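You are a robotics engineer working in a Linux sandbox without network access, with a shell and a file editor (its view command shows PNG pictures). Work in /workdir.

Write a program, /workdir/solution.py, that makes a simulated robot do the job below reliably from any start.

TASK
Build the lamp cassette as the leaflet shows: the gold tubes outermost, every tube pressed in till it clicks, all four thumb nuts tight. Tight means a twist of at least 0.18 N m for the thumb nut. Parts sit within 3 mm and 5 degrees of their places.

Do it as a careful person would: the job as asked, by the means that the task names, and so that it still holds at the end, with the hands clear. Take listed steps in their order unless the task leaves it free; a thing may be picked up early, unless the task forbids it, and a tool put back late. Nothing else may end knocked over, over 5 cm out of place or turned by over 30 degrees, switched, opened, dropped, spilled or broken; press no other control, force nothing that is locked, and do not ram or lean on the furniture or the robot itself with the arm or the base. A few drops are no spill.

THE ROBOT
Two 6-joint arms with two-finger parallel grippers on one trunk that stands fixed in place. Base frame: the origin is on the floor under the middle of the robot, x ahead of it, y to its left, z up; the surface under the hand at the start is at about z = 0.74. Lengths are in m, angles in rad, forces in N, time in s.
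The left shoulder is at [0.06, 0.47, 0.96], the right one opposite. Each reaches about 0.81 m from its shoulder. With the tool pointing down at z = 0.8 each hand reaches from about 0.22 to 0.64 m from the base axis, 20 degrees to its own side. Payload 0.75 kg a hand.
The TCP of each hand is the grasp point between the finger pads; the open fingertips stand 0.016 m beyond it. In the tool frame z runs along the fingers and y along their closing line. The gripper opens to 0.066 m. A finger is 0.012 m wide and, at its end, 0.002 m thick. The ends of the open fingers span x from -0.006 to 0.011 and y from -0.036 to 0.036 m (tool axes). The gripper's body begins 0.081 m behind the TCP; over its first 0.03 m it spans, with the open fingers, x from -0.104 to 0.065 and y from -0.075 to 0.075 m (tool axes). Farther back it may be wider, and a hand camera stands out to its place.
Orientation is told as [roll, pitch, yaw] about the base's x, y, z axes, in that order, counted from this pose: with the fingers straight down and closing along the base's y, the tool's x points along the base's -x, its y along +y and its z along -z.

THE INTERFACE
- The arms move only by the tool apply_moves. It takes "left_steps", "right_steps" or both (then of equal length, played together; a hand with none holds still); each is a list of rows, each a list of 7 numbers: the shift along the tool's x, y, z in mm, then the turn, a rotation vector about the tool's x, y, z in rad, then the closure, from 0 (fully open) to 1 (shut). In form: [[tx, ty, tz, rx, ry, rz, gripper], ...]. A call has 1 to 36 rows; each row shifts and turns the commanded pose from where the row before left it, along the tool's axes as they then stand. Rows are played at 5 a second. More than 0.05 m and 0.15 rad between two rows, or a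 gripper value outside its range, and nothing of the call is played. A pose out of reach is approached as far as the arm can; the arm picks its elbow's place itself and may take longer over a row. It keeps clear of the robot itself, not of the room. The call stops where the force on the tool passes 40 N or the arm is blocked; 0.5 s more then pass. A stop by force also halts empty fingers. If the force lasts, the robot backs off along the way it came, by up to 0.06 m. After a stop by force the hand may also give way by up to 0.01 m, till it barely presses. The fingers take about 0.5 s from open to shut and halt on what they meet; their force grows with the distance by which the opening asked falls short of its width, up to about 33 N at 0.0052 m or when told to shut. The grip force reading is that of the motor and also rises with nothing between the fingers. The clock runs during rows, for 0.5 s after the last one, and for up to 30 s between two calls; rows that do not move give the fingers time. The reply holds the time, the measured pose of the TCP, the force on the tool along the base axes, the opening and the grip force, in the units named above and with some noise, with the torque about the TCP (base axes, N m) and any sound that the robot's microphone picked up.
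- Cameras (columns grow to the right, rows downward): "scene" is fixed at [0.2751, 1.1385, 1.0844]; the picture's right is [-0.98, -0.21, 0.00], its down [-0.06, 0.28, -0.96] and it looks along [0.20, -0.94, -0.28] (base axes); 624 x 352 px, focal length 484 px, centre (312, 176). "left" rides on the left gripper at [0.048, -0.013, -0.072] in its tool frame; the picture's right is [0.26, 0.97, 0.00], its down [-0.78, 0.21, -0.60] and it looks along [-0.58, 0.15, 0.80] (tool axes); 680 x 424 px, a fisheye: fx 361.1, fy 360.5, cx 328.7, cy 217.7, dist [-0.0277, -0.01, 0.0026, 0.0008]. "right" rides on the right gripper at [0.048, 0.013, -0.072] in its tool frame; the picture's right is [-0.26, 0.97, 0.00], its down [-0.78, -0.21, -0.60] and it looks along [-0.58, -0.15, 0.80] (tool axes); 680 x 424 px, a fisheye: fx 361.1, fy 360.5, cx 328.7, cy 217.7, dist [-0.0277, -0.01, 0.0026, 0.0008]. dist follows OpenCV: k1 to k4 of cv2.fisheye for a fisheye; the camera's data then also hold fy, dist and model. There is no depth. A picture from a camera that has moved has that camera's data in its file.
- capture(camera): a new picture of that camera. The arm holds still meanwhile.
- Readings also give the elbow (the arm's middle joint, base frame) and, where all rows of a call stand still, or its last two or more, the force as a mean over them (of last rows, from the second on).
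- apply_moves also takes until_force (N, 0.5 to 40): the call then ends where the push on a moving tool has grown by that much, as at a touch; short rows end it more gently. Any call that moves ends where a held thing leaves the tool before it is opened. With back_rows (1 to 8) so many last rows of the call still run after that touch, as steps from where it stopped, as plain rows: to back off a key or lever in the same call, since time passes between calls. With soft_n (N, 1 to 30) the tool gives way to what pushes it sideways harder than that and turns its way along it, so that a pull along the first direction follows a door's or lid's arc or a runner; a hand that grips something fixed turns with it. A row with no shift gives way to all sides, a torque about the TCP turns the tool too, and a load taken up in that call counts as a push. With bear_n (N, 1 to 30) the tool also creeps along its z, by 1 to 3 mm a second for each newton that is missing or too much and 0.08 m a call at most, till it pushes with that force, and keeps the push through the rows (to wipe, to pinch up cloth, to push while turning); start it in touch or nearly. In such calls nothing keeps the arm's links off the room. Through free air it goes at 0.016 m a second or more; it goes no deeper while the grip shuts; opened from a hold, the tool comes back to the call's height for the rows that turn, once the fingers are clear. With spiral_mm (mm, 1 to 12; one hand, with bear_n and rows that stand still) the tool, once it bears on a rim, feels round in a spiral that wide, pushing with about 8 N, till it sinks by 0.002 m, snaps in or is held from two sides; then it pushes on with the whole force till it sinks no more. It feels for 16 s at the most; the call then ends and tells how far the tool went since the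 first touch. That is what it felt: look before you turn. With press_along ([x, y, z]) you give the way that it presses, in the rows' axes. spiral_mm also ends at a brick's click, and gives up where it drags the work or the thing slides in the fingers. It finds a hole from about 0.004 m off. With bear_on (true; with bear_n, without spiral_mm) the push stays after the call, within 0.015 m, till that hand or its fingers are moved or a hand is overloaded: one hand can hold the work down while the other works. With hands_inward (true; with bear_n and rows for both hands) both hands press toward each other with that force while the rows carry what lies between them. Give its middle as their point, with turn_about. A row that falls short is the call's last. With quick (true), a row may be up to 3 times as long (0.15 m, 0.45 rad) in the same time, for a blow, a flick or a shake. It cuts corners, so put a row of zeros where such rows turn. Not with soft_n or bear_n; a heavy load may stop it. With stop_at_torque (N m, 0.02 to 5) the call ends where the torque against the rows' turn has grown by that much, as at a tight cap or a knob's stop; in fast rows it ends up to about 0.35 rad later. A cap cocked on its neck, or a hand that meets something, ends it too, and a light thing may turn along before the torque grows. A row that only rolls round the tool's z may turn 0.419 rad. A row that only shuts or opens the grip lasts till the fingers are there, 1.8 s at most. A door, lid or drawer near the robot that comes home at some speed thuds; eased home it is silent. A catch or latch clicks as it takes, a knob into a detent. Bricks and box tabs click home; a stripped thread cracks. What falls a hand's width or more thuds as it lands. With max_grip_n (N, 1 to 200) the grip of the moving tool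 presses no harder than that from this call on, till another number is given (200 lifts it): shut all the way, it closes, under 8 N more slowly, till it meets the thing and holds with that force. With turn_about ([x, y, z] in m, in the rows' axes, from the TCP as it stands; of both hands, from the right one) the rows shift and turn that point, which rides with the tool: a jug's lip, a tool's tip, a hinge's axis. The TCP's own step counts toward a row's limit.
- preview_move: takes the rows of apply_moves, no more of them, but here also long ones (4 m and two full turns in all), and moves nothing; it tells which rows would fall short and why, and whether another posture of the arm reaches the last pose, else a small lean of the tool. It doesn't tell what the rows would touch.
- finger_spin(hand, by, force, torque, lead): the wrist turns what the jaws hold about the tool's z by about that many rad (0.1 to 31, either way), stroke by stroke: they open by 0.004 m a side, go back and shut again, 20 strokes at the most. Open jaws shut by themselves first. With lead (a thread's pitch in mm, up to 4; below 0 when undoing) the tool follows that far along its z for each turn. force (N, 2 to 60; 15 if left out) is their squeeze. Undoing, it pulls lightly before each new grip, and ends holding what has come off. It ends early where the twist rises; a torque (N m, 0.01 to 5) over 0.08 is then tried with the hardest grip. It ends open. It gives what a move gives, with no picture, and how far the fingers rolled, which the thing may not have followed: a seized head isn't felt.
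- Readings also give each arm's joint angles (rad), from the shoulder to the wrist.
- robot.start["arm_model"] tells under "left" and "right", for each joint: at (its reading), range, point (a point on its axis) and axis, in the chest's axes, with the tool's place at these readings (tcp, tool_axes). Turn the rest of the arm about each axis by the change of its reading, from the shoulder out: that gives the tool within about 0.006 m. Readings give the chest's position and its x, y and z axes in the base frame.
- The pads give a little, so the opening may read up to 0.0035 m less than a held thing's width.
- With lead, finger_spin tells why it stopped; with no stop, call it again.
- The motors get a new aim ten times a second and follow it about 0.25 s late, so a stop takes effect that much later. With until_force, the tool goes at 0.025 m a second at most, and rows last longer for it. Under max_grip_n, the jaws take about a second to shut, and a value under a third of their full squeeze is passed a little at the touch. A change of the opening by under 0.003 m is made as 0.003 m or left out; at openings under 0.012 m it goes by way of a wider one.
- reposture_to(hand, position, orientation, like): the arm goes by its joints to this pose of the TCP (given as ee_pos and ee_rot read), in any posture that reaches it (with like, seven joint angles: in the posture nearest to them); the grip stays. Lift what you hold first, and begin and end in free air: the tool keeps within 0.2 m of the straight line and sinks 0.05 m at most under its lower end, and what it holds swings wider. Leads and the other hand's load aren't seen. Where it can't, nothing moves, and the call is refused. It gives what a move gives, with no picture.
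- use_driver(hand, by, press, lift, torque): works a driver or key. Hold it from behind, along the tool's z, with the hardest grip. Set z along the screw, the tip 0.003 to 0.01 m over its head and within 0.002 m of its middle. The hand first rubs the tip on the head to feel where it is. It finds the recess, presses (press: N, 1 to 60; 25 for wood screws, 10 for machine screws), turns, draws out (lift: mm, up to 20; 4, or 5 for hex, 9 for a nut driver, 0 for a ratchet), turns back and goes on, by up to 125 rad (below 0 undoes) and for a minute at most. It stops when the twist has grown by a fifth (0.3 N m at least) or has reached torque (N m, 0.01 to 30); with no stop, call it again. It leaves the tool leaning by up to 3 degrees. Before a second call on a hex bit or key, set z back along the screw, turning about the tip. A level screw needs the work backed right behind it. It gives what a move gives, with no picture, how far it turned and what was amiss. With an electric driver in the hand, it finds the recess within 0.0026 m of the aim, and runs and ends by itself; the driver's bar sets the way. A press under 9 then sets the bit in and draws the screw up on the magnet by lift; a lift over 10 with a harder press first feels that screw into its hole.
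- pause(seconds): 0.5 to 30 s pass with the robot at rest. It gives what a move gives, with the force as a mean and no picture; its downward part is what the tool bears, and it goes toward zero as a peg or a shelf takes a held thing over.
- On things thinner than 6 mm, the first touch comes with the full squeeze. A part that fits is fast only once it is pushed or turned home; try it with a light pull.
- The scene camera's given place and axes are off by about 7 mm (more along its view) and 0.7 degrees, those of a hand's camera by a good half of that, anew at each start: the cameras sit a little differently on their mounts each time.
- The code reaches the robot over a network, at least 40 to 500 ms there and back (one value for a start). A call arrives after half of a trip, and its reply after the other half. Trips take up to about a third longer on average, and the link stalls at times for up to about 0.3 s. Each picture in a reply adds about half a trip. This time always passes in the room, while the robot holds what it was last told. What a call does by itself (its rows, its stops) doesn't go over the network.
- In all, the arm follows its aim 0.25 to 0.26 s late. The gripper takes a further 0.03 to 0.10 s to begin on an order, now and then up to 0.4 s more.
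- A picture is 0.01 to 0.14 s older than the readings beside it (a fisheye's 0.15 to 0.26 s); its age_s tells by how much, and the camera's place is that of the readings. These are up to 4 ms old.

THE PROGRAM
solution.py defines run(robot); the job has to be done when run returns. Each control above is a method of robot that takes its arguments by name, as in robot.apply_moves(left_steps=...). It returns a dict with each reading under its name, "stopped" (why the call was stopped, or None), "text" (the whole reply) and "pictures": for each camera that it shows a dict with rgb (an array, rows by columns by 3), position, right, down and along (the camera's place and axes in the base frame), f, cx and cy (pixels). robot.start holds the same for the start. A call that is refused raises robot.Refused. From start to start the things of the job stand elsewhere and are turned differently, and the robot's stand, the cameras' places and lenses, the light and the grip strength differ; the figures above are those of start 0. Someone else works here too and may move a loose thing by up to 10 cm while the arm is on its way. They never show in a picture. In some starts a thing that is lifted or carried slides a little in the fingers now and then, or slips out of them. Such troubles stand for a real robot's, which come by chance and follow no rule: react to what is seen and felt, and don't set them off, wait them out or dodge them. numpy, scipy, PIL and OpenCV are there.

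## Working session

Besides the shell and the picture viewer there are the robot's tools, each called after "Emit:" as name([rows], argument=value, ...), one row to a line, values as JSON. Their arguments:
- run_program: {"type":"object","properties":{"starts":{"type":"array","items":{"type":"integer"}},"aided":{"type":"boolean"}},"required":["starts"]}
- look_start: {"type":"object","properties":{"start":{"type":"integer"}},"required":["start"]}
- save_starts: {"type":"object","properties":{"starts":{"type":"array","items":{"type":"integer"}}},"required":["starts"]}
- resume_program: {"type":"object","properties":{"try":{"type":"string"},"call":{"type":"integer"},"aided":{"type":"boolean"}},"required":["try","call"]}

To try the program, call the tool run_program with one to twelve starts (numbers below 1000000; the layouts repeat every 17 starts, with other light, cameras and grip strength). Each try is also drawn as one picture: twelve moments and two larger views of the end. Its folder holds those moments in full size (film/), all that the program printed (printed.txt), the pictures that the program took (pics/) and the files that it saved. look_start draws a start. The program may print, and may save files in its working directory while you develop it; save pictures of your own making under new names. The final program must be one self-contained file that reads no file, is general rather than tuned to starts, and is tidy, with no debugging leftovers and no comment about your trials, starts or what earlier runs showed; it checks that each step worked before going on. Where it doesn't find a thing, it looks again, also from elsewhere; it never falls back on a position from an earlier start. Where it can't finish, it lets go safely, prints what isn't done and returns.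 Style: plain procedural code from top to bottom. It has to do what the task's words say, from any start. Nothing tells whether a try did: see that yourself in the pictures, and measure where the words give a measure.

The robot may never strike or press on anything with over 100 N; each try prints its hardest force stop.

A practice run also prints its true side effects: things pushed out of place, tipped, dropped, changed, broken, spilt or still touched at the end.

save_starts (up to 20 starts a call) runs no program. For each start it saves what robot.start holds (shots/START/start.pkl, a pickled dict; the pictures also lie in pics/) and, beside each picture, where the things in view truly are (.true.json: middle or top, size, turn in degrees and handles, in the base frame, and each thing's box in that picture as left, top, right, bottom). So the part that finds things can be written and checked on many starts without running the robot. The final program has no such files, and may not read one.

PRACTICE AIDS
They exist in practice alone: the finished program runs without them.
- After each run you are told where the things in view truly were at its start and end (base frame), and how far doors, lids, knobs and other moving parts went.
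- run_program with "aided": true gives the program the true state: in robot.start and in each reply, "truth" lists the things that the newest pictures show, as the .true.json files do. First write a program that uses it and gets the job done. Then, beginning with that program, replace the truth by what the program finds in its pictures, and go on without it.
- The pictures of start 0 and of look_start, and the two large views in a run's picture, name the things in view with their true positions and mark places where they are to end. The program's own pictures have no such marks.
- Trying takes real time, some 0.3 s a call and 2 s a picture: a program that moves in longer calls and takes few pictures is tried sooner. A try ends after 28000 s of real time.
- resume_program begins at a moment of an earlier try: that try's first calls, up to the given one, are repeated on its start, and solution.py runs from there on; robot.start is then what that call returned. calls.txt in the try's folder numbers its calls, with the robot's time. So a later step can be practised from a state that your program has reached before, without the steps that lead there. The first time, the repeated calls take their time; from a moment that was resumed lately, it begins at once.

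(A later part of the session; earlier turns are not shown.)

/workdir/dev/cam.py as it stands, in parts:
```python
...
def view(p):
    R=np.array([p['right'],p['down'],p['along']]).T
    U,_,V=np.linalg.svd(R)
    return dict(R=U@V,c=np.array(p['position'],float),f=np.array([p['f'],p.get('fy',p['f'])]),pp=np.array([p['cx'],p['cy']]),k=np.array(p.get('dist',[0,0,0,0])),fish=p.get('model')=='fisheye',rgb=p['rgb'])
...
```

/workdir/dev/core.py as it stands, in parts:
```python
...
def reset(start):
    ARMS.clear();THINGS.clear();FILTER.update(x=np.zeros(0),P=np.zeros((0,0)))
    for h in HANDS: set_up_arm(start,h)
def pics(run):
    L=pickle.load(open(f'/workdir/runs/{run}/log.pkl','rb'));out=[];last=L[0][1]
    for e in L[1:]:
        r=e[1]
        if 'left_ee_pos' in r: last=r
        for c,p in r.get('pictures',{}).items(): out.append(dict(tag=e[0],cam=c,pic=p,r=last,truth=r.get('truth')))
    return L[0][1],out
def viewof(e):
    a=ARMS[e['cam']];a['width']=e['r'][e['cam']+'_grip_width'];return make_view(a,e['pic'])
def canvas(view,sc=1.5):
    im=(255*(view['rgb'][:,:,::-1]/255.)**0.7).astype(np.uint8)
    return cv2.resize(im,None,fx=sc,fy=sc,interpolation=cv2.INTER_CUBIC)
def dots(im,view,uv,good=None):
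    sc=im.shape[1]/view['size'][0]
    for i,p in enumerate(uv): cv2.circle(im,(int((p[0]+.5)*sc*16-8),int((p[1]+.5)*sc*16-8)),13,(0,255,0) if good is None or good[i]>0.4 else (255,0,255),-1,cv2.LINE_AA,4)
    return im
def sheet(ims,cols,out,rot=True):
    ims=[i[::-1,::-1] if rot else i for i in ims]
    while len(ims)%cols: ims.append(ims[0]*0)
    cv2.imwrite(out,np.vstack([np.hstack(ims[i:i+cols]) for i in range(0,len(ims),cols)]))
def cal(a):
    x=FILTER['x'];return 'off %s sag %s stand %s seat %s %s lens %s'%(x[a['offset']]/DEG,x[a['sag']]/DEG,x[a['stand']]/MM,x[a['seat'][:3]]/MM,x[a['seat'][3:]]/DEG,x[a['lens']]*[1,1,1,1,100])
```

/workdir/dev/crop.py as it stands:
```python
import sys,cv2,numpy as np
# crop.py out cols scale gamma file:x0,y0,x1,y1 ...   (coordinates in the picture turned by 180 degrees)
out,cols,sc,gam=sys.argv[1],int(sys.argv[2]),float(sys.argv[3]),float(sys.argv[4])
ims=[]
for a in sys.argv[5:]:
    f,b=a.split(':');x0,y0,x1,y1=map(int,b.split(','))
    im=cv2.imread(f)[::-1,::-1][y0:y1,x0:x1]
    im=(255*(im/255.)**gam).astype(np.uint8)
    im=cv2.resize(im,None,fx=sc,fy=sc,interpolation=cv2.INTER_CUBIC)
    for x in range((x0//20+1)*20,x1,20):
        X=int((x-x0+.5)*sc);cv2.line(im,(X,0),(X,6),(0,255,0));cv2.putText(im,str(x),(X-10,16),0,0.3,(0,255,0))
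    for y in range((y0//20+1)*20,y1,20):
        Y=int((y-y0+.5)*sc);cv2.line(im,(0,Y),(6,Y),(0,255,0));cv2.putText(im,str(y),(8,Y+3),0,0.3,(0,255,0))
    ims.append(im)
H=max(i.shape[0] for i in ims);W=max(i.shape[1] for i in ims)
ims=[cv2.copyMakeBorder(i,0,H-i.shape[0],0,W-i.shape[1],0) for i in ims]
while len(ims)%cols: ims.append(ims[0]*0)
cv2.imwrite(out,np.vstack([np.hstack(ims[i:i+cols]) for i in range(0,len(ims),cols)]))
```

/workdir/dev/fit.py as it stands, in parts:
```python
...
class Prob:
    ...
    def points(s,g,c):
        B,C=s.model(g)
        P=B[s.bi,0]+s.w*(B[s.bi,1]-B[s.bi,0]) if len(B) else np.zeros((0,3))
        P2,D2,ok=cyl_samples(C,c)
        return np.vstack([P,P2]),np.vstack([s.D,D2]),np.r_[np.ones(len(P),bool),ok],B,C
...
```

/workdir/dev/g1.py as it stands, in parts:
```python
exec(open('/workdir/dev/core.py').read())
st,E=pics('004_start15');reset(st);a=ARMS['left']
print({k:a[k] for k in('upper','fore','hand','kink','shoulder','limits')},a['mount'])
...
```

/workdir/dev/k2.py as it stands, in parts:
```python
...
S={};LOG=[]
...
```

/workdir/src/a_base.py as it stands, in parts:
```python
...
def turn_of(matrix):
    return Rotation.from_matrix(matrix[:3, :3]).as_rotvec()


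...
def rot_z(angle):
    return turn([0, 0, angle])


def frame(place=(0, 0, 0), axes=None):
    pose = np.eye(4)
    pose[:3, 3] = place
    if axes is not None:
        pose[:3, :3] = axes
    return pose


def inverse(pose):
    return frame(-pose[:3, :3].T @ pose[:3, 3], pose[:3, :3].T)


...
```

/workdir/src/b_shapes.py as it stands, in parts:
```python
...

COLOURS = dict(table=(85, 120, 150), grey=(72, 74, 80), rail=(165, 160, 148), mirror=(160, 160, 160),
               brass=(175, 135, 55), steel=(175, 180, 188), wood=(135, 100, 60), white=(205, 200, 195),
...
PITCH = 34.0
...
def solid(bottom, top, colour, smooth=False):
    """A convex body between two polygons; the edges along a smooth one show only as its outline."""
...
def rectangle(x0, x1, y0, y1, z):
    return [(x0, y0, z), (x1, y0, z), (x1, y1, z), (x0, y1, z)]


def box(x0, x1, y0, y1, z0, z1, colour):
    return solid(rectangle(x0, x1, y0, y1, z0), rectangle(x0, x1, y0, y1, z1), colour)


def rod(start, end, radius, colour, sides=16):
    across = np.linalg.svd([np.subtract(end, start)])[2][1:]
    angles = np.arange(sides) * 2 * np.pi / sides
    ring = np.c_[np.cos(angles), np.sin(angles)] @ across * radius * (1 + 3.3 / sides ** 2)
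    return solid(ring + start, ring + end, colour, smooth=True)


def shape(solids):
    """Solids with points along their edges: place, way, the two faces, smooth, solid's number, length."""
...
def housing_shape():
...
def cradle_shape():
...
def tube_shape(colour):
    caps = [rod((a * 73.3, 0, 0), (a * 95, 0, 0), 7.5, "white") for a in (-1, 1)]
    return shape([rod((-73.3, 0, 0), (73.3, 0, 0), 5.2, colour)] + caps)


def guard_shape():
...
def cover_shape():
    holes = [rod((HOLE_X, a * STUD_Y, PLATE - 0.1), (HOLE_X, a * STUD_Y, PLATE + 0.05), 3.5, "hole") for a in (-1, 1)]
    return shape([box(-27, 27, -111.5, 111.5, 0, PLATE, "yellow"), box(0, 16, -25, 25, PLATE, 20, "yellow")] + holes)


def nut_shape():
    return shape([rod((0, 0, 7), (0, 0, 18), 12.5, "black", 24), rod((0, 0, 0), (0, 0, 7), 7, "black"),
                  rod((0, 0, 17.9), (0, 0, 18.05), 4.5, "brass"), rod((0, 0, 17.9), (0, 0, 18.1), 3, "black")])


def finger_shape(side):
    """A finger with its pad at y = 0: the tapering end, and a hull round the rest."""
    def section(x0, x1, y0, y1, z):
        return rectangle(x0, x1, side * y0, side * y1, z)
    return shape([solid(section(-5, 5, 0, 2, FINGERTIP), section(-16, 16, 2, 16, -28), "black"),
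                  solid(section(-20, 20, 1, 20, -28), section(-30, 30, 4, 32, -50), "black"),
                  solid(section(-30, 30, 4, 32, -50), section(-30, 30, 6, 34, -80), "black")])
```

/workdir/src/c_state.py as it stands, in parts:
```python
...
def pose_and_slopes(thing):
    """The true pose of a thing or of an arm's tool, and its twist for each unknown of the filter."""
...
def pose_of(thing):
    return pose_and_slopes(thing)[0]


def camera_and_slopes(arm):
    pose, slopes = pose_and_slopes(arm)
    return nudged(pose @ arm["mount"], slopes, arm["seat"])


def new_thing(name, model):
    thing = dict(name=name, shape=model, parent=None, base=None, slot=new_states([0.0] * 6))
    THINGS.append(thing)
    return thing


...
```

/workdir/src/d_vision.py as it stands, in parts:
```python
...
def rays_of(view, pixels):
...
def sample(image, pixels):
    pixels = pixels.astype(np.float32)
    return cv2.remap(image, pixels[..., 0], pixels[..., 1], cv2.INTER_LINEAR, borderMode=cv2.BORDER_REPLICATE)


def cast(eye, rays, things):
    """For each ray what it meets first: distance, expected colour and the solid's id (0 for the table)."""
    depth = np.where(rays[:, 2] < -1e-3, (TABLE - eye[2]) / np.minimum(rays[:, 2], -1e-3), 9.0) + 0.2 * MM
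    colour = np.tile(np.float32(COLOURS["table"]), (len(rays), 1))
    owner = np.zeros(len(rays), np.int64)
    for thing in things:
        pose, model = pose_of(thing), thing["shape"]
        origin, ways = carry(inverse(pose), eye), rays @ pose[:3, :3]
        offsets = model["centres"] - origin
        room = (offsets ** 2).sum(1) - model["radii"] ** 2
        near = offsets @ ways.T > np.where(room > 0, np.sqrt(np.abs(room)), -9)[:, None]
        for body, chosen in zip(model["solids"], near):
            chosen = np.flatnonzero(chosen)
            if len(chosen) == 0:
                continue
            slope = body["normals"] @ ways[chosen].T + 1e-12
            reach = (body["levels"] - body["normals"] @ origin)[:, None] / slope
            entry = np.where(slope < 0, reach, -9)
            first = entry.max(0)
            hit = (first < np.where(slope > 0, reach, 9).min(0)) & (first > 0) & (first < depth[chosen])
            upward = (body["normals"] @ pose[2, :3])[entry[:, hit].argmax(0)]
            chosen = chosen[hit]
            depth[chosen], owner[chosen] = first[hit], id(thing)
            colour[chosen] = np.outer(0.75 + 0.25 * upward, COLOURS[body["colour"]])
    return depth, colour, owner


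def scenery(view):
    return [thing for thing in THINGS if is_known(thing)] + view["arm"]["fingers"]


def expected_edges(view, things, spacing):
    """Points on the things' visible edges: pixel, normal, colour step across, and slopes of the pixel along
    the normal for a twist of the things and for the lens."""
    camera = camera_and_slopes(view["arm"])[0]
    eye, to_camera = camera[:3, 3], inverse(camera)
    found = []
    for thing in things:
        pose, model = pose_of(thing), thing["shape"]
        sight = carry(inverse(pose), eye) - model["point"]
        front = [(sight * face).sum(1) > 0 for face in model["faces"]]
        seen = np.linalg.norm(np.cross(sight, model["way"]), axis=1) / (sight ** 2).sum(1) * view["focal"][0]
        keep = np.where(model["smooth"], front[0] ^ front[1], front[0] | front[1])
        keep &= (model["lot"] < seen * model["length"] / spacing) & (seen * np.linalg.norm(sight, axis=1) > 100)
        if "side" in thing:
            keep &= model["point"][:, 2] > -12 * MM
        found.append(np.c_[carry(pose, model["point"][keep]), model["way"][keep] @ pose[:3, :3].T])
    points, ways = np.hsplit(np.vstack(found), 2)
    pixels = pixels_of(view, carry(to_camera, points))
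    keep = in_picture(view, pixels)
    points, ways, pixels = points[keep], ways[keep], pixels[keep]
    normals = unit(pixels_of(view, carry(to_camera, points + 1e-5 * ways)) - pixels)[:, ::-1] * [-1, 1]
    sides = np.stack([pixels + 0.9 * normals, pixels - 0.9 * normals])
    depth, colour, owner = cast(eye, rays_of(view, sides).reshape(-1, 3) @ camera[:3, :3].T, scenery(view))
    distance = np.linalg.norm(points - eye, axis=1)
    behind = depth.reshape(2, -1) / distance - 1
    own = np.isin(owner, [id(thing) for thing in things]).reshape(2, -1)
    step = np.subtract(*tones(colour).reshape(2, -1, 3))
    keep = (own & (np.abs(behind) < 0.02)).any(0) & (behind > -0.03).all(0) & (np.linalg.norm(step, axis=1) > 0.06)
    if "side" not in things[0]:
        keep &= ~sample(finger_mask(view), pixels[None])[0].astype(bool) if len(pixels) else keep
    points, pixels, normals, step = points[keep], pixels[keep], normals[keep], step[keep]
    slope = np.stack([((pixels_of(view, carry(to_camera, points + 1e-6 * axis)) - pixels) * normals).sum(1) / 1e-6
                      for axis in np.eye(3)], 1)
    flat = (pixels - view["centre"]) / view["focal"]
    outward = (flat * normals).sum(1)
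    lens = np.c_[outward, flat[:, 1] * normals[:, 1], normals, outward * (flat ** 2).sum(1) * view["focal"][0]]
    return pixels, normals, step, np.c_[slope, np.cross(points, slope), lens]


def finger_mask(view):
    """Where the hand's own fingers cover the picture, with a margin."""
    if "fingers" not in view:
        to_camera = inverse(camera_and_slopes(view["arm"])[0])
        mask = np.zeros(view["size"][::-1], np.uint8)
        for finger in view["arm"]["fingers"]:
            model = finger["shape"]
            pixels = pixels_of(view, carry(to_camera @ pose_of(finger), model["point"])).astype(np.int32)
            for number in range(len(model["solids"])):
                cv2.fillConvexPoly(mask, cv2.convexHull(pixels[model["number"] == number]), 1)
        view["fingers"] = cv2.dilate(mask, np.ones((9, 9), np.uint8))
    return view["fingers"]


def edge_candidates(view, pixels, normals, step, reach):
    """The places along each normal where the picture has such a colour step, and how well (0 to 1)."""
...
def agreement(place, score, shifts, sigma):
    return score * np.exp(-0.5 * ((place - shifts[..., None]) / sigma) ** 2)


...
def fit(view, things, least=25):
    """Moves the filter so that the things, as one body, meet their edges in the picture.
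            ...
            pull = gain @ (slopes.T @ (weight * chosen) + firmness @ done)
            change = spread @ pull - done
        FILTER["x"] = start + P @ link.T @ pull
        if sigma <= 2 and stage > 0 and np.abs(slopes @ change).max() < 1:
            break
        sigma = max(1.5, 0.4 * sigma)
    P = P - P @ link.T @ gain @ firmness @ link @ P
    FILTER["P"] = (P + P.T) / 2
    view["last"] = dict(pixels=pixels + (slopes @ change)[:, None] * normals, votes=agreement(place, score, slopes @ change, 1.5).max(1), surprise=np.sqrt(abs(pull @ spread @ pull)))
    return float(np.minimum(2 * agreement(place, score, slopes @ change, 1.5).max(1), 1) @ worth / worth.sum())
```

View /workdir/v/a.png

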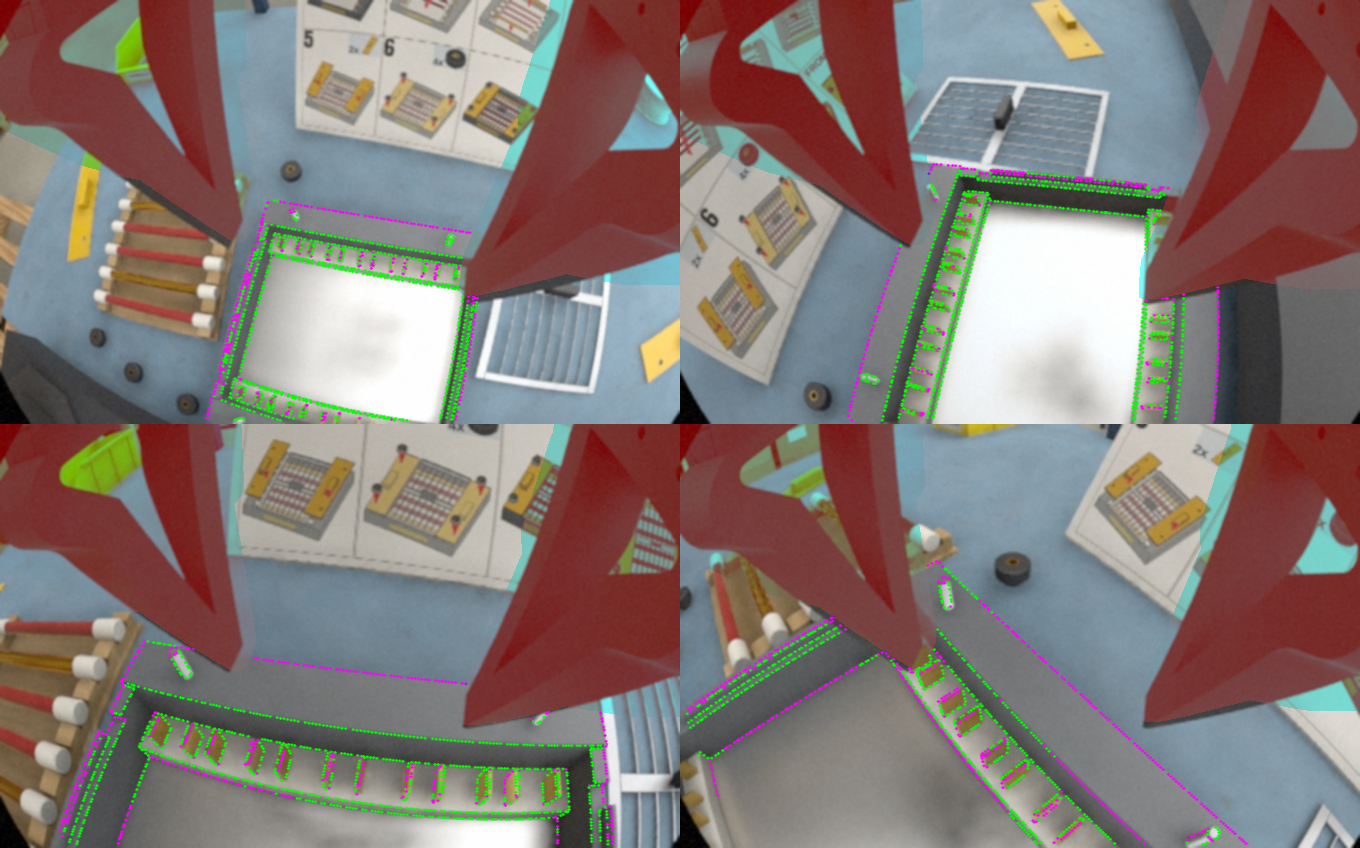

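```bash
cd /workdir; cat > dev/dims.py <<'EOF'
exec(open('/workdir/dev/core.py').read())
import inspect
_src=open('/workdir/src/d_vision.py').read()
_a=_src.index('def expected_edges');_b=_src.index('def finger_mask')
exec(_src[_a:_b].replace('def expected_edges','def edges_idx').replace('found.append(np.c_[','idx=np.flatnonzero(keep);found.append(np.c_[').replace('points, ways, pixels = points[keep]','idx=idx[keep];points, ways, pixels = points[keep]').replace('points, pixels, normals, step = points[keep]','idx=idx[keep];points, pixels, normals, step = points[keep]').replace('return pixels,','return idx, pixels,'))
def fit_dims(make,g,fixed,shots,its=(4,4,3,3,2,2,1.5,1.5,1.2,1,1,1,1,1),free_pose=True,pr=0.3):
    """shots: list of (view, thing, snapshot); every shot has its own filter state."""
    g={k:v+0.0013*(i%7+1) for i,(k,v) in enumerate(g.items())};free=[k for k in g if k not in fixed];g0=dict(g)
    for sig in its:
        made={};Hs=np.eye(len(free))*pr;bs=np.array([g0[k]-g[k] for k in free])*pr;keep=[];Q=[]
        for s in shots:
            v,th=s['view'],s['thing'];restore(s);key=th.get('side',th['name'])
            if key not in made:
                m=make(g,th);made[key]=m,[(make(dict(g,**{k:g[k]+1e-4}),th)['point']) for k in free]
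            m,D=made[key];th['shape']=m
            idx,px,n,step,sl=edges_idx(v,[th],3)
            if len(idx)<10: continue
            pl,sc=edge_candidates(v,px,n,step,np.ceil(2.5*sig+1));vt=agreement(pl,sc,np.zeros(len(pl)),sig)
            r=np.take_along_axis(pl,vt.argmax(1)[:,None],1)[:,0];w=np.minimum(np.linalg.norm(step,axis=1)/0.4,1)*vt.max(1)/(vt.max(1)+0.2)/3
            s['px'],s['vt']=px,vt.max(1);Q.append((vt.max(1)>0.4).mean())
            R=pose_of(th)[:3,:3]
            Jd=np.stack([(((d[idx]-m['point'][idx])/1e-4@R.T)*sl[:,:3]).sum(1) if len(d)==len(m['point']) else 0*r for d in D],1)
            link=np.vstack([pose_and_slopes(th)[1]-camera_and_slopes(v['arm'])[1],np.eye(len(FILTER['x']))[v['arm']['lens']]])
            P=s['P']*(4 if free_pose else 1e-9);S=link@P@link.T;L=sl.T@(w[:,None]*sl);G=np.linalg.inv(np.eye(11)+L@S)
            b=sl.T@(w*r)+L@link@(FILTER['x']-s['x0']);C=sl.T@(w[:,None]*Jd);done=link@(FILTER['x']-s['x0'])
            Hs+=Jd.T@(w[:,None]*Jd)-C.T@S@G@C;bs+=Jd.T@(w*r)-C.T@(S@G@b-done);keep.append((s,P@link.T@G,b,C))
        d=np.linalg.solve(Hs,bs)
        for k,x in zip(free,d): g[k]+=x
        for s,K,b,C in keep: s['x']=s['x0']+K@(b-C@d)
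    sd=np.sqrt(np.diag(np.linalg.inv(Hs)))
    print(', '.join('%s=%.1f(%.1f)'%(k,g[k],e) for k,e in zip(free,sd)),'| quality',np.array(Q));return g
def snap(view,thing):
    return dict(view=view,thing=thing,x=FILTER['x'].copy(),x0=FILTER['x'].copy(),P=FILTER['P'].copy(),q=view['arm']['q'].copy(),w=view['arm']['width'],bases=[(t,t['parent'],t['base']) for t in THINGS])
def restore(s):
    FILTER['x']=s['x'];s['view']['arm']['q']=s['q'];s['view']['arm']['width']=s['w']
    for t,p,b in s['bases']: t['parent'],t['base']=p,b
def show(shots,idx,out,sc=1,cols=2):
    sheet([dots(canvas(shots[i]['view'],sc),shots[i]['view'],shots[i]['px'],shots[i]['vt']) for i in idx],cols,out)
def colour_stats(views):
    names=list(COLOURS);keep=dict(COLOURS);out={}
    for s in views:
        restore(s);v=s['view']
        for i,k in enumerate(names): COLOURS[k]=(100,100*(i+1),1)
        px=np.stack(np.meshgrid(np.arange(4,676,3),np.arange(4,420,3)),-1).astype(float);cam=camera_and_slopes(v['arm'])[0]
        d,c,o=cast(cam[:3,3],rays_of(v,px).reshape(-1,3)@cam[:3,:3].T,scenery(v))
        COLOURS.update(keep)
        lab=(np.round(c[:,1]/c[:,0]-1)*2+(c[:,0]>c[:,2]*0+92)).reshape(px.shape[:2]).astype(np.float32)
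        ok=(cv2.erode(lab,np.ones((2,2)))==cv2.dilate(lab,np.ones((2,2))))&(sample(finger_mask(v),px)==0)&(d.reshape(lab.shape)<0.4)
        rgb=sample(v['rgb'],px);t=rgb[ok&(lab==1)];t=t[t[:,2]>1.2*t[:,0]]
        if len(t)<100: continue
        t=np.median(t,0);out.setdefault('TABLE',[]).append(t)
        for l in np.unique(lab[ok]):
            k=ok&(lab==l)
            if k.sum()>4: out.setdefault(names[int(l)//2]+('_top' if l%2 else '_side'),[]).append(np.median(rgb[k],0)/t*[85,120,150])
    for k,a in sorted(out.items()): print(k.ljust(12),len(a),np.round(np.median(a,0)),np.round(np.percentile(a,10,0)),np.round(np.percentile(a,90,0)))
EOF
cat > dev/g2.py <<'EOF'
exec(open('/workdir/dev/dims.py').read())
COLOURS['grey']=(100,102,108)
st,E=pics('004_start15');reset(st);a=ARMS['left']
def thing(n,m,x,y,yaw):
    t=new_thing(n,m);put(t,None,frame([x,y,TABLE],rot_z(yaw*DEG)),(0.5,0.5,0),(0,0,0.4));return t
H=thing('housing',housing_shape(),0.325,0.153,179);C=thing('cradle',cradle_shape(),0.383,0.408,-84);G=thing('guard',guard_shape(),0.407,-0.073,84)
V=thing('cover',cover_shape(),0.426,0.629,-66);N=thing('nut',nut_shape(),0.51,0.266,0)
T=[]
for i,c in enumerate('rgrrgr'):
    t=new_thing('tube',tube_shape('ruby' if c=='r' else 'gold'));put(t,C,frame([0,(i-2.5)*PITCH*MM,TUBE_IN_CRADLE*MM]));T.append(t)
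FILTER['x'][a['offset']]=np.array([-2.5,1,0,5,-2,2])*DEG*0.7
FILTER['x'][ARMS['right']['offset']]=np.array([2,0,0,0,0,-4])*DEG
SH=[];ims=[]
for i,e in enumerate(E[:72]):
    v=viewof(e);th={'H':[H],'T':[C]+T,'N':[N],'C':[V],'G':[G]}[e['tag'][0]]
    T0=pose_of(v['arm']);q=fit(v,th);T1=pose_of(v['arm'])
    if i>34: print(i,q and round(q,2),q and len(v['last']['pixels']),q and '%.1f'%v['last']['surprise'],(T1-T0)[:3,3]/MM,turn_of(T1@inverse(T0))/DEG)
    SH.append(snap(v,th[0]))
    if i in(36,40,48,53,60,61): ims.append(dots(canvas(v,1),v,v['last']['pixels'],v['last']['votes']))
sheet(ims,2,'v/a.png');print(cal(a));print(cal(ARMS['right']))
colour_stats(SH)
EOF
export OMP_NUM_THREADS=1; python3 dev/g2.py
```

```text
35 0.93 1031 1.7 [-1.24 -0.47  0.48] [-0.13  0.01  0.34]
36 0.87 988 1.7 [-0.19  0.57  0.82] [ 0.06 -0.02  0.08]
37 0.92 978 0.5 [ 0.13 -0.3   0.09] [-0.02 -0.04 -0.03]
38 0.89 1150 1.6 [0.37 0.42 0.4 ] [ 0.05 -0.21  0.11]
39 0.9 840 1.3 [ 0.51  0.09 -0.66] [0.05 0.01 0.02]
40 0.87 907 1.9 [0.83 0.82 0.64] [ 0.06 -0.13  0.16]
41 0.93 1026 1.0 [-0.41 -0.62  0.44] [-0.13  0.02 -0.  ]
42 0.87 989 1.0 [-0.02  0.43  0.46] [0.04 0.   0.04]
43 0.91 1034 0.7 [-0.26 -0.16  0.26] [-0.08  0.05 -0.02]
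44 0.87 1217 1.7 [-0.2   0.63  0.17] [ 0.02 -0.09  0.11]
45 0.92 1158 0.7 [ 0.05 -0.09  0.2 ] [-0.07  0.02 -0.03]
46 0.88 1064 0.7 [-0.    0.35 -0.11] [ 0.01 -0.01  0.04]
47 0.97 111 2.0 [ 0.15  1.48 -2.08] [0.18 0.01 0.01]
48 0.95 145 1.8 [0.58 1.75 0.05] [ 0.26 -0.07 -0.05]
49 0.95 116 1.5 [0.59 1.08 0.18] [ 0.14 -0.05 -0.02]
50 0.96 191 2.4 [-1.04 -1.11  0.76] [-0.19  0.04  0.39]
51 0.92 225 1.6 [-0.39  0.5   0.68] [ 0.03 -0.05  0.15]
52 0.93 270 1.2 [-0.12 -0.5   0.6 ] [-0.08 -0.03  0.19]
53 0.89 332 2.0 [-0.45  0.39  1.  ] [ 0.02 -0.04  0.17]
54 0.94 316 1.5 [-0.38 -0.43  1.  ] [-0.1   0.03  0.07]
55 0.92 403 2.3 [-0.24  0.21  1.22] [-0.04 -0.14  0.21]
56 0.96 203 1.2 [ 0.28 -0.76  0.62] [-0.09 -0.11 -0.  ]
57 0.91 224 0.9 [0.46 0.53 0.39] [ 0.07 -0.16  0.08]
58 0.93 320 0.9 [-0.52 -0.72 -0.07] [-0.11  0.11  0.  ]
59 0.91 374 1.7 [-0.01  0.2   0.96] [ 0.13 -0.05 -0.05]
60 0.89 981 2.0 [13.74 -7.54  0.54] [0.73 1.33 1.16]
61 0.79 1054 2.1 [-1.39 -1.29  3.73] [-0.14  0.23 -0.02]
62 0.94 1096 1.4 [ 1.24 -1.75  0.97] [-0.06  0.08  0.17]
63 0.85 1293 2.3 [-0.52 -2.39 -0.39] [-0.1   0.05  0.24]
64 0.93 1179 1.6 [ 0.75 -0.88  1.29] [ 0.09  0.06 -0.05]
65 0.85 1472 3.2 [-0.21 -1.07 -0.71] [-0.05  0.22  0.12]
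66 0.92 1060 1.0 [ 0.8   0.01 -0.31] [ 0.01 -0.13 -0.13]
67 0.82 1061 1.4 [-0.68 -0.21 -0.6 ] [-0.23  0.13  0.12]
68 0.87 1038 1.5 [0.81 0.22 0.53] [-0.02 -0.12 -0.3 ]
69 0.86 1465 2.3 [-0.77 -0.71 -2.7 ] [-0.29  0.28  0.05]
70 0.86 1123 1.7 [0.26 0.46 1.17] [ 0.07 -0.13 -0.17]
71 0.87 1476 1.9 [-1.1  -0.26 -0.93] [-0.27  0.18  0.02]
off [-1.66  0.85 -0.47  5.25 -2.04  2.33] sag [ 0.77 -0.95  0.57] stand [-5.66 -3.48 -0.08] seat [-0.07 -0.28  2.35] [-0.19  0.11  0.1 ] lens [-0.93 -0.12  1.24 -1.06  0.01]
off [-0.74  0.45 -1.17  1.18  1.75 -7.76] sag [ 0.08  0.36 -0.3 ] stand [1.04 0.96 1.21] seat [ 5.79  0.04 -5.63] [-0.66  0.22 -0.05] lens [10.37 -1.53  1.01 10.2   1.92]
TABLE        64 [ 86. 108. 123.] [ 75.  95. 107.] [ 96. 121. 137.]
black_side   31 [24. 30. 34.] [18. 23. 28.] [41. 48. 54.]
black_top    32 [58. 64. 69.] [49. 51. 54.] [79. 90. 99.]
brass_side   38 [102.  85.  43.] [89. 74. 34.] [124. 110.  57.]
brass_top    12 [137. 122.  74.] [80. 72. 39.] [179. 166. 120.]
gold_side    18 [103.  69.  13.] [87. 53.  4.] [139. 117.  44.]
gold_top     32 [126. 100.  29.] [91. 63. 10.] [209. 203.  94.]
grey_side    48 [50. 57. 62.] [36. 40. 36.] [59. 72. 83.]
grey_top     48 [ 87.  99. 111.] [70. 80. 90.] [105. 121. 136.]
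hole_top     8 [67. 72. 68.] [54. 64. 59.] [70. 77. 74.]
mirror_top   41 [176. 195. 210.] [102. 107. 103.] [263. 301. 325.]
rail_side    33 [110. 118. 118.] [83. 89. 89.] [142. 152. 155.]
rail_top     42 [127. 137. 137.] [106. 112. 110.] [162. 172. 169.]
ruby_side    23 [100.  36.  32.] [90. 31. 23.] [122.  73.  64.]
ruby_top     34 [132.  53.  48.] [116.  36.  32.] [156.  98. 107.]
steel_side   22 [129. 146. 162.] [106. 120. 133.] [185. 210. 232.]
steel_top    36 [184. 208. 230.] [118. 132. 144.] [228. 258. 287.]
table_top    64 [ 86. 119. 148.] [67. 79. 91.] [ 89. 123. 151.]
white_side   40 [137. 150. 151.] [86. 94. 92.] [171. 183. 184.]
white_top    39 [208. 227. 231.] [194. 210. 214.] [223. 245. 251.]
wood_side    37 [76. 70. 47.] [51. 43. 28.] [93. 83. 61.]
wood_top     39 [98. 84. 61.] [88. 76. 54.] [134. 117.  85.]
yellow_side  17 [150. 123.  16.] [132. 106.  13.] [171. 143.  25.]
yellow_top   20 [181. 156.  33.] [178. 151.  25.] [192. 164.  54.]
```

View /workdir/v/a.png

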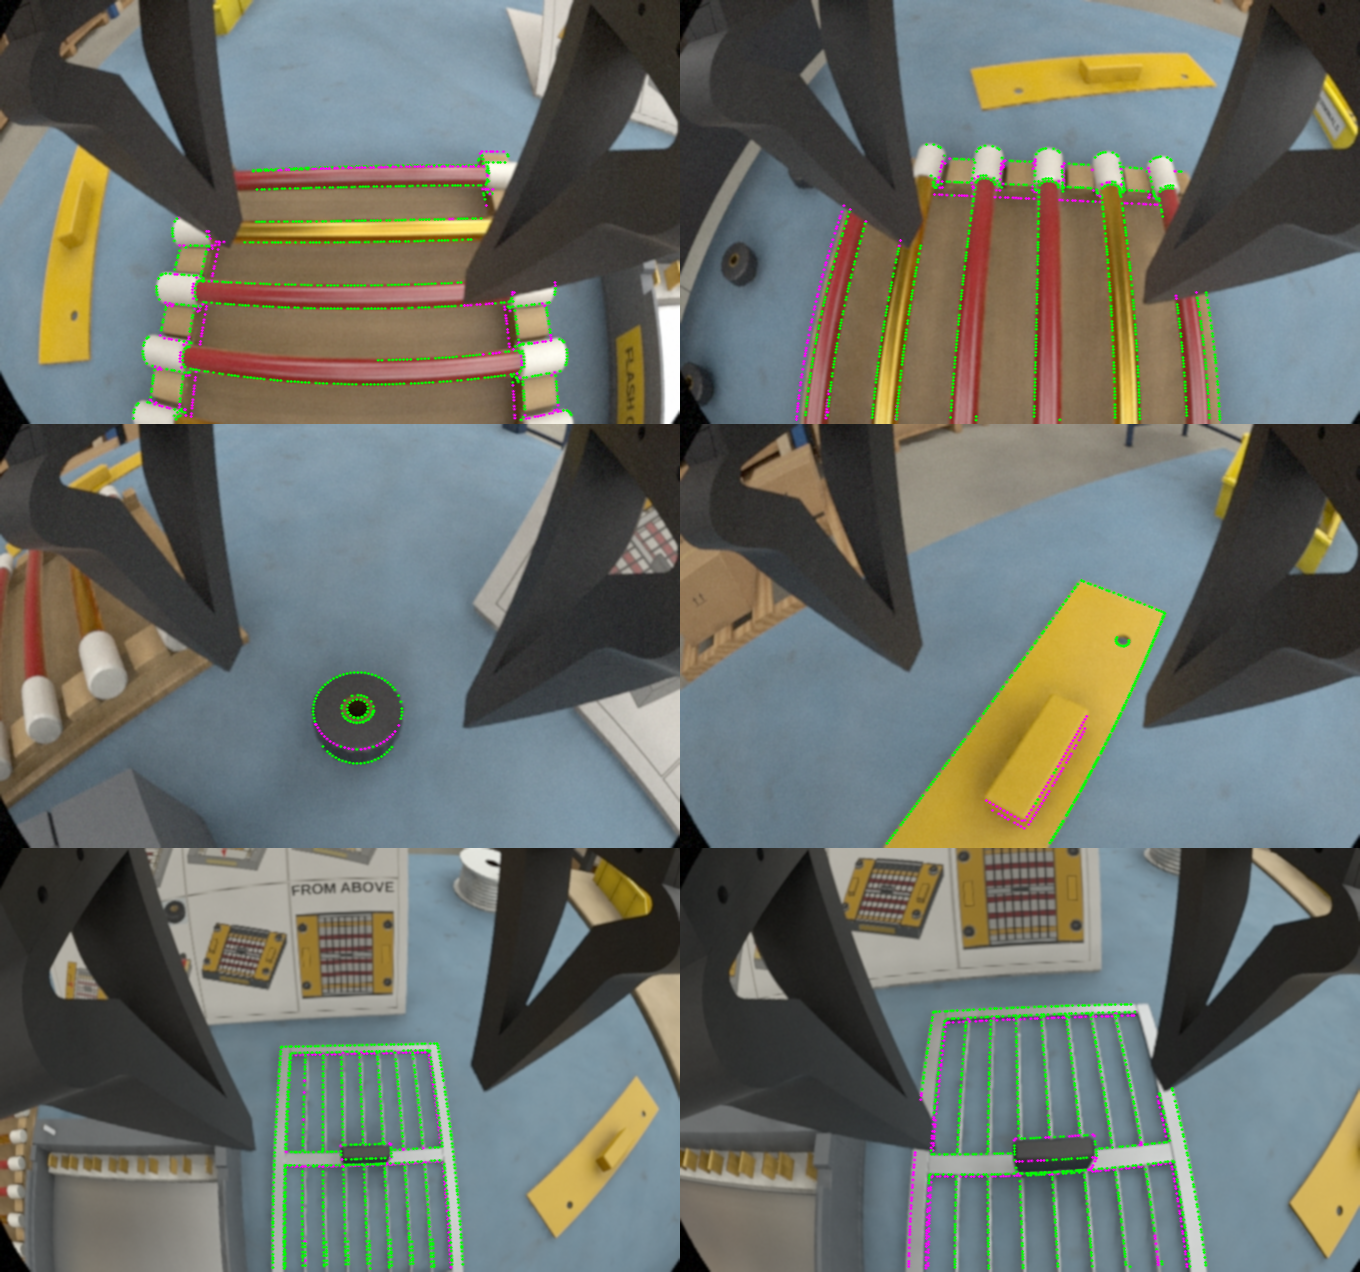

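```bash
cd /workdir; python3 - <<'EOF'
import re
s=open('src/b_shapes.py').read()
a=s.index('COLOURS =');b=s.index('PITCH =')
s=s[:a]+'''COLOURS = dict(table=(86, 108, 123), grey=(84, 85, 87), rail=(140, 134, 122), mirror=(175, 173, 170),
               brass=(145, 110, 52), steel=(186, 187, 189), wood=(110, 84, 54), white=(208, 202, 188),
               ruby=(138, 42, 37), gold=(150, 103, 20), yellow=(185, 140, 27), black=(48, 48, 48),
               hole=(68, 66, 60), finger=(28, 28, 28))
'''+s[b:]
s=s.replace('''-28), "black")''','''-28), "finger")''').replace('''-50), "black")''','''-50), "finger")''').replace('''-80), "black")''','''-80), "finger")''')
open('src/b_shapes.py','w').write(s)
s=open('src/d_vision.py').read()
s=s.replace('0.75 + 0.25 * upward','0.7 + 0.3 * np.abs(upward)')
open('src/d_vision.py','w').write(s)
EOF
cat > dev/mk.py <<'EOF'
def mk_housing(g,th):
    globals().update(g)
    solids = [box(-X0, X0, -Y0, Y0, 0, ZF, "mirror")]
    for a in (-1, 1):
        solids += [box(a * X0, a * X1, -Y1, Y1, 0, HH, "grey"), box(-X0, X0, a * Y0, a * Y1, 0, SH, "grey"),
                   box(-LX, LX, a * LY, a * Y1, SH, LH, "grey"), box(a * RX, a * X0, -Y0, Y0, ZF, RH, "rail")]
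        for b in (-1, 1):
            solids += [box(a * PX, a * X0, b * Y0, b * Y1, SH, PH, "grey"), rod((a * SX, b * SY, HH), (a * SX, b * SY, ST), SR, "steel", 12)]
            for y in (np.arange(6) - 2.5) * CP:
                solids.append(box(a * CX0, a * CX1, y + b * CG, y + b * CO, RH, CH, "brass"))
    return shape(solids)
def mk_cradle(g,th):
    globals().update(g)
    solids = [box(-BX, BX, -BY, BY, 0, BZ, "wood")]
    for a in (-1, 1):
        solids.append(box(a * RX0, a * RX1, -BY, BY, BZ, RZ, "wood"))
        for y in (np.arange(7) - 3) * PITCH:
            solids.append(box(a * RX0, a * RX1, max(y - TW, -BY), min(y + TW, BY), RZ, TZ, "wood"))
    for i,c in enumerate('rgrrgr'):
        y=(i-2.5)*PITCH
        solids+=[rod((a * GL, y, Z), (a * TL, y, Z), CR, "white") for a in (-1, 1)]+[rod((-GL, y, Z), (GL, y, Z), GR, 'ruby' if c=='r' else 'gold')]
    return shape(solids)
def mk_guard(g,th):
    globals().update(g)
    solids = [box(-GI, GI, -MW, MW, 0, MT, "steel"), box(-HL, HL, -HW, HW, MT, HH, "black")]
    for a in (-1, 1):
        solids += [box(a * GI, a * GX, -GY, GY, 0, GT, "steel"), box(-GI, GI, a * GJ, a * GY, 0, GT, "steel")]
    for x in (np.arange(7) - 3) * WP:
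        solids.append(rod((x, -GJ, WZ), (x, GJ, WZ), WR, "steel", 8))
    return shape(solids)
def mk_cover(g,th):
    globals().update(g)
    holes = [rod((OX, a * OY, PT - 0.1), (OX, a * OY, PT + 0.05), OR, "hole") for a in (-1, 1)]
    return shape([box(-PW, PW, -PL, PL, 0, PT, "yellow"), box(H0, H1, -HL, HL, PT, HH, "yellow")] + holes)
def mk_nut(g,th):
    globals().update(g)
    return shape([rod((0, 0, N0), (0, 0, N1), NR, "black", 24), rod((0, 0, 0), (0, 0, N0), UR, "black"),
                  rod((0, 0, N1-.1), (0, 0, N1+.05), IR, "brass"), rod((0, 0, N1-.1), (0, 0, N1+.1), JR, "finger")])
def mk_finger(g,th):
    globals().update(g);side=th['side']
    def section(x0, x1, y0, y1, z): return rectangle(x0, x1, side * y0, side * y1, z)
    return shape([solid(section(-A0, A1, AI, AO, FT), section(-B0, B1, BI, BO, -14), "finger")])
EOF
cat > dev/g3.py <<'EOF'
exec(open('/workdir/dev/dims.py').read());exec(open('/workdir/dev/mk.py').read())
st,E=pics('004_start15');reset(st);a=ARMS['left']
def thing(n,m,x,y,yaw):
    t=new_thing(n,m);put(t,None,frame([x,y,TABLE],rot_z(yaw*DEG)),(0.5,0.5,0),(0,0,0.4));return t
gh=dict(X0=97,X1=125,Y0=109.2,Y1=117,ZF=6.5,HH=46.4,SH=38.4,LX=68.5,LY=114.2,LH=44.2,RX=74.4,RH=19.1,PX=80.6,PH=43.2,SX=110,SY=80,ST=63.5,SR=2.4,CP=34,CX0=78.3,CX1=91.4,CG=9.3,CO=11,CH=32.9)
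gc=dict(BX=97,BY=105.9,BZ=5.3,RX0=76,RX1=93,RZ=12,TW=8.5,TZ=18,GL=73.3,TL=95,Z=20.5,CR=7.5,GR=5.2)
gg=dict(GI=68.5,GX=78,GY=112,GJ=104.6,MW=6,MT=3,GT=3,HL=20,HW=6,HH=26,WP=17.5,WZ=1.5,WR=1)
gv=dict(PW=27,PL=111.5,PT=2,H0=0,H1=16,HL=25,HH=20,OX=12,OY=80,OR=3.5)
gn=dict(N0=7,N1=18,NR=12.5,UR=7,IR=4.5,JR=3)
for rep in range(2):
  reset(st);a=ARMS['left']
  H=thing('housing',mk_housing(gh,0),0.325,0.153,179);C=thing('cradle',mk_cradle(gc,0),0.383,0.408,-84);G=thing('guard',mk_guard(gg,0),0.407,-0.073,84)
  V=thing('cover',mk_cover(gv,0),0.426,0.629,-66);N=thing('nut',mk_nut(gn,0),0.51,0.266,0)
  FILTER['x'][a['offset']]=np.array([-2.5,1,0,5,-2,2])*DEG*0.7
  FILTER['x'][ARMS['right']['offset']]=np.array([0,0,0,0,0,-6])*DEG
  SH_=[]
  for i,e in enumerate(E[:72]):
    v=viewof(e);th={'H':[H],'T':[C],'N':[N],'C':[V],'G':[G]}[e['tag'][0]]
    q=fit(v,th);SH_.append(snap(v,th[0]))
  print(cal(a));print(cal(ARMS['right']))
  gh=fit_dims(mk_housing,gh,['X1'],SH_[:35],its=(2,2,1.5,1.5,1.2,1,1))
  gc=fit_dims(mk_cradle,gc,[],SH_[35:47])
  gn=fit_dims(mk_nut,gn,['N1'],SH_[47:50])
  gv=fit_dims(mk_cover,gv,['PL'],SH_[50:60])
  gg=fit_dims(mk_guard,gg,['GY','HH'],SH_[60:72])
show(SH_,[21,29,40,55,65,69],'v/a.png')
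EOF
export OMP_NUM_THREADS=1; time python3 dev/g3.py
```

```text
off [-1.65  0.89 -0.51  5.24 -1.99  2.32] sag [ 0.81 -0.92  0.67] stand [-5.65 -3.55 -0.06] seat [-0.06 -0.34  2.26] [-0.25  0.15  0.14] lens [-0.92  0.05  1.6  -0.8  -0.01]
off [-0.75  0.46 -1.3   1.17  1.78 -7.9 ] sag [-0.12  0.35 -0.21] stand [0.76 0.89 1.17] seat [ 6.1  -0.52 -5.78] [-0.79  0.26  0.  ] lens [11.42 -1.6   1.87 10.54  1.81]
X0=96.9(0.0), Y0=108.9(0.1), Y1=117.5(0.1), ZF=7.1(0.1), HH=46.1(0.1), SH=39.0(0.1), LX=68.0(0.1), LY=113.9(0.1), LH=46.9(0.1), RX=74.0(0.0), RH=19.6(0.1), PX=79.6(0.1), PH=44.2(0.1), SX=110.0(0.1), SY=80.0(0.1), ST=63.6(0.2), SR=2.3(0.0), CP=34.2(0.0), CX0=78.8(0.0), CX1=91.5(0.1), CG=8.9(0.0), CO=11.4(0.0), CH=31.4(0.1) | quality [0.69 0.73 0.67 0.73 0.69 0.77 0.66 0.71 0.68 0.71 0.69 0.74 0.67 0.69 0.68 0.69 0.67 0.61 0.67 0.69 0.73 0.7  0.68 0.63 0.66 0.63 0.59 0.59 0.55 0.6  0.51 0.5  0.54 0.44 0.61]
BX=96.1(0.2), BY=103.7(0.1), BZ=7.9(0.2), RX0=75.0(0.1), RX1=92.1(0.1), RZ=19.0(0.2), TW=8.9(0.0), TZ=19.0(0.2), GL=72.8(0.1), TL=94.6(0.1), Z=20.6(0.1), CR=7.9(0.0), GR=5.7(0.0) | quality [0.85 0.82 0.89 0.83 0.85 0.79 0.86 0.84 0.86 0.84 0.86 0.83]
N0=7.3(0.3), NR=12.7(0.1), UR=7.0(1.8), IR=4.5(0.1), JR=2.7(0.1) | quality [0.87 0.85 0.81]
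PW=27.1(0.0), PT=1.6(0.2), H0=-1.2(0.2), H1=16.4(0.3), HL=26.6(0.5), HH=19.2(1.4), OX=12.2(0.1), OY=79.6(0.1), OR=2.9(0.1) | quality [0.92 0.89 0.8  0.77 0.86 0.84 0.93 0.89 0.85 0.83]
GI=69.0(0.1), GX=78.6(0.1), GJ=104.9(0.1), MW=5.7(0.0), MT=1.8(0.3), GT=1.4(0.1), HL=19.2(0.1), HW=5.3(0.1), WP=17.2(0.0), WZ=0.7(0.1), WR=1.0(0.0) | quality [0.97 0.93 0.97 0.93 0.94 0.88 0.99 0.94 0.92 0.92 0.9  0.91]
off [-1.68  0.76 -0.42  5.25 -2.06  2.39] sag [ 0.68 -1.09  0.51] stand [-5.31 -3.52 -0.13] seat [-0.07 -0.49  2.66] [-0.19  0.12  0.1 ] lens [-1.62 -0.16  1.17 -1.45 -0.05]
off [-0.55  0.75 -1.08  0.9   1.16 -7.85] sag [-0.22  0.23 -0.11] stand [0.29 0.51 0.53] seat [ 5.41  1.28 -1.6 ] [-0.4   0.34  0.08] lens [ 3.19 -0.96  2.06  7.88  0.78]
X0=96.9(0.0), Y0=109.0(0.1), Y1=117.4(0.1), ZF=7.0(0.1), HH=46.0(0.1), SH=38.7(0.1), LX=68.0(0.1), LY=114.2(0.1), LH=47.4(0.1), RX=74.1(0.0), RH=19.5(0.1), PX=79.6(0.1), PH=44.2(0.1), SX=110.0(0.1), SY=80.0(0.1), ST=63.5(0.2), SR=2.3(0.0), CP=34.2(0.0), CX0=78.9(0.0), CX1=91.5(0.1), CG=8.9(0.0), CO=11.5(0.0), CH=31.3(0.1) | quality [0.69 0.73 0.68 0.74 0.7  0.78 0.67 0.71 0.67 0.71 0.7  0.76 0.67 0.7  0.67 0.68 0.67 0.6  0.66 0.7  0.74 0.7  0.67 0.65 0.66 0.65 0.64 0.59 0.55 0.6  0.51 0.52 0.54 0.45 0.61]
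BX=96.0(0.2), BY=103.6(0.1), BZ=8.1(0.2), RX0=74.9(0.1), RX1=92.0(0.1), RZ=19.2(0.2), TW=8.9(0.0), TZ=19.2(0.1), GL=72.8(0.1), TL=94.6(0.1), Z=20.6(0.1), CR=7.9(0.0), GR=5.7(0.0) | quality [0.85 0.83 0.9  0.82 0.85 0.79 0.85 0.84 0.86 0.83 0.86 0.83]
N0=7.5(0.3), NR=12.8(0.1), UR=7.0(1.8), IR=4.5(0.1), JR=2.7(0.1) | quality [0.87 0.87 0.84]
PW=27.2(0.0), PT=1.4(0.2), H0=-1.2(0.2), H1=16.5(0.3), HL=27.1(0.5), HH=18.8(1.4), OX=12.2(0.1), OY=79.6(0.1), OR=2.9(0.1) | quality [0.92 0.89 0.81 0.77 0.86 0.84 0.92 0.89 0.84 0.83]
GI=68.7(0.0), GX=78.4(0.1), GJ=104.6(0.1), MW=5.7(0.0), MT=1.8(0.2), GT=0.7(0.1), HL=19.0(0.1), HW=5.2(0.1), WP=17.1(0.0), WZ=0.3(0.1), WR=1.0(0.0) | quality [0.98 0.94 0.97 0.94 0.95 0.9  0.98 0.95 0.93 0.95 0.91 0.93]
real	0m42.484s
user	0m42.001s
sys	0m0.460s
```

View /workdir/v/a.png

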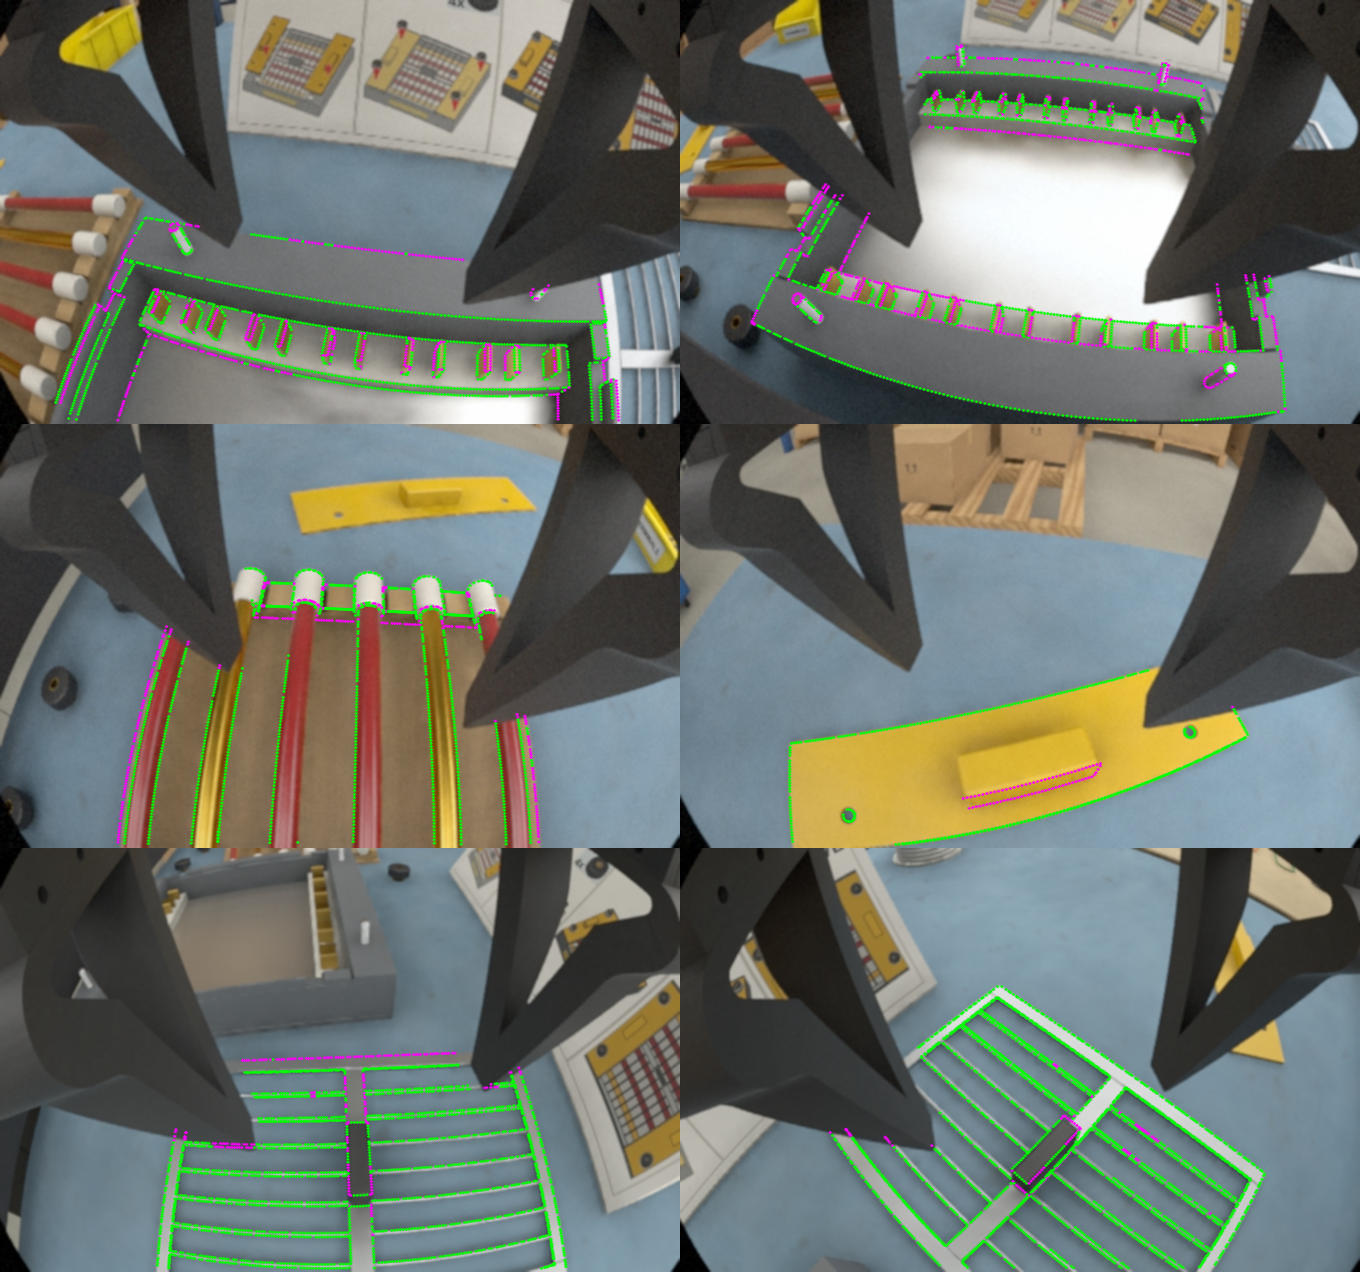

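```bash
cd /workdir; D=d/004_start15; python3 dev/crop.py v/a.png 2 3.0 0.7 $D/021_Hc.png:60,200,280,380 $D/021_Hc.png:440,244,660,424 $D/033_Hc.png:100,200,320,380 $D/031_Hc.png:300,200,520,380  d/008_start15/016_B.png:180,244,400,424 $D/005_H.png:225,60,445,240
```

```text
(no output)
```

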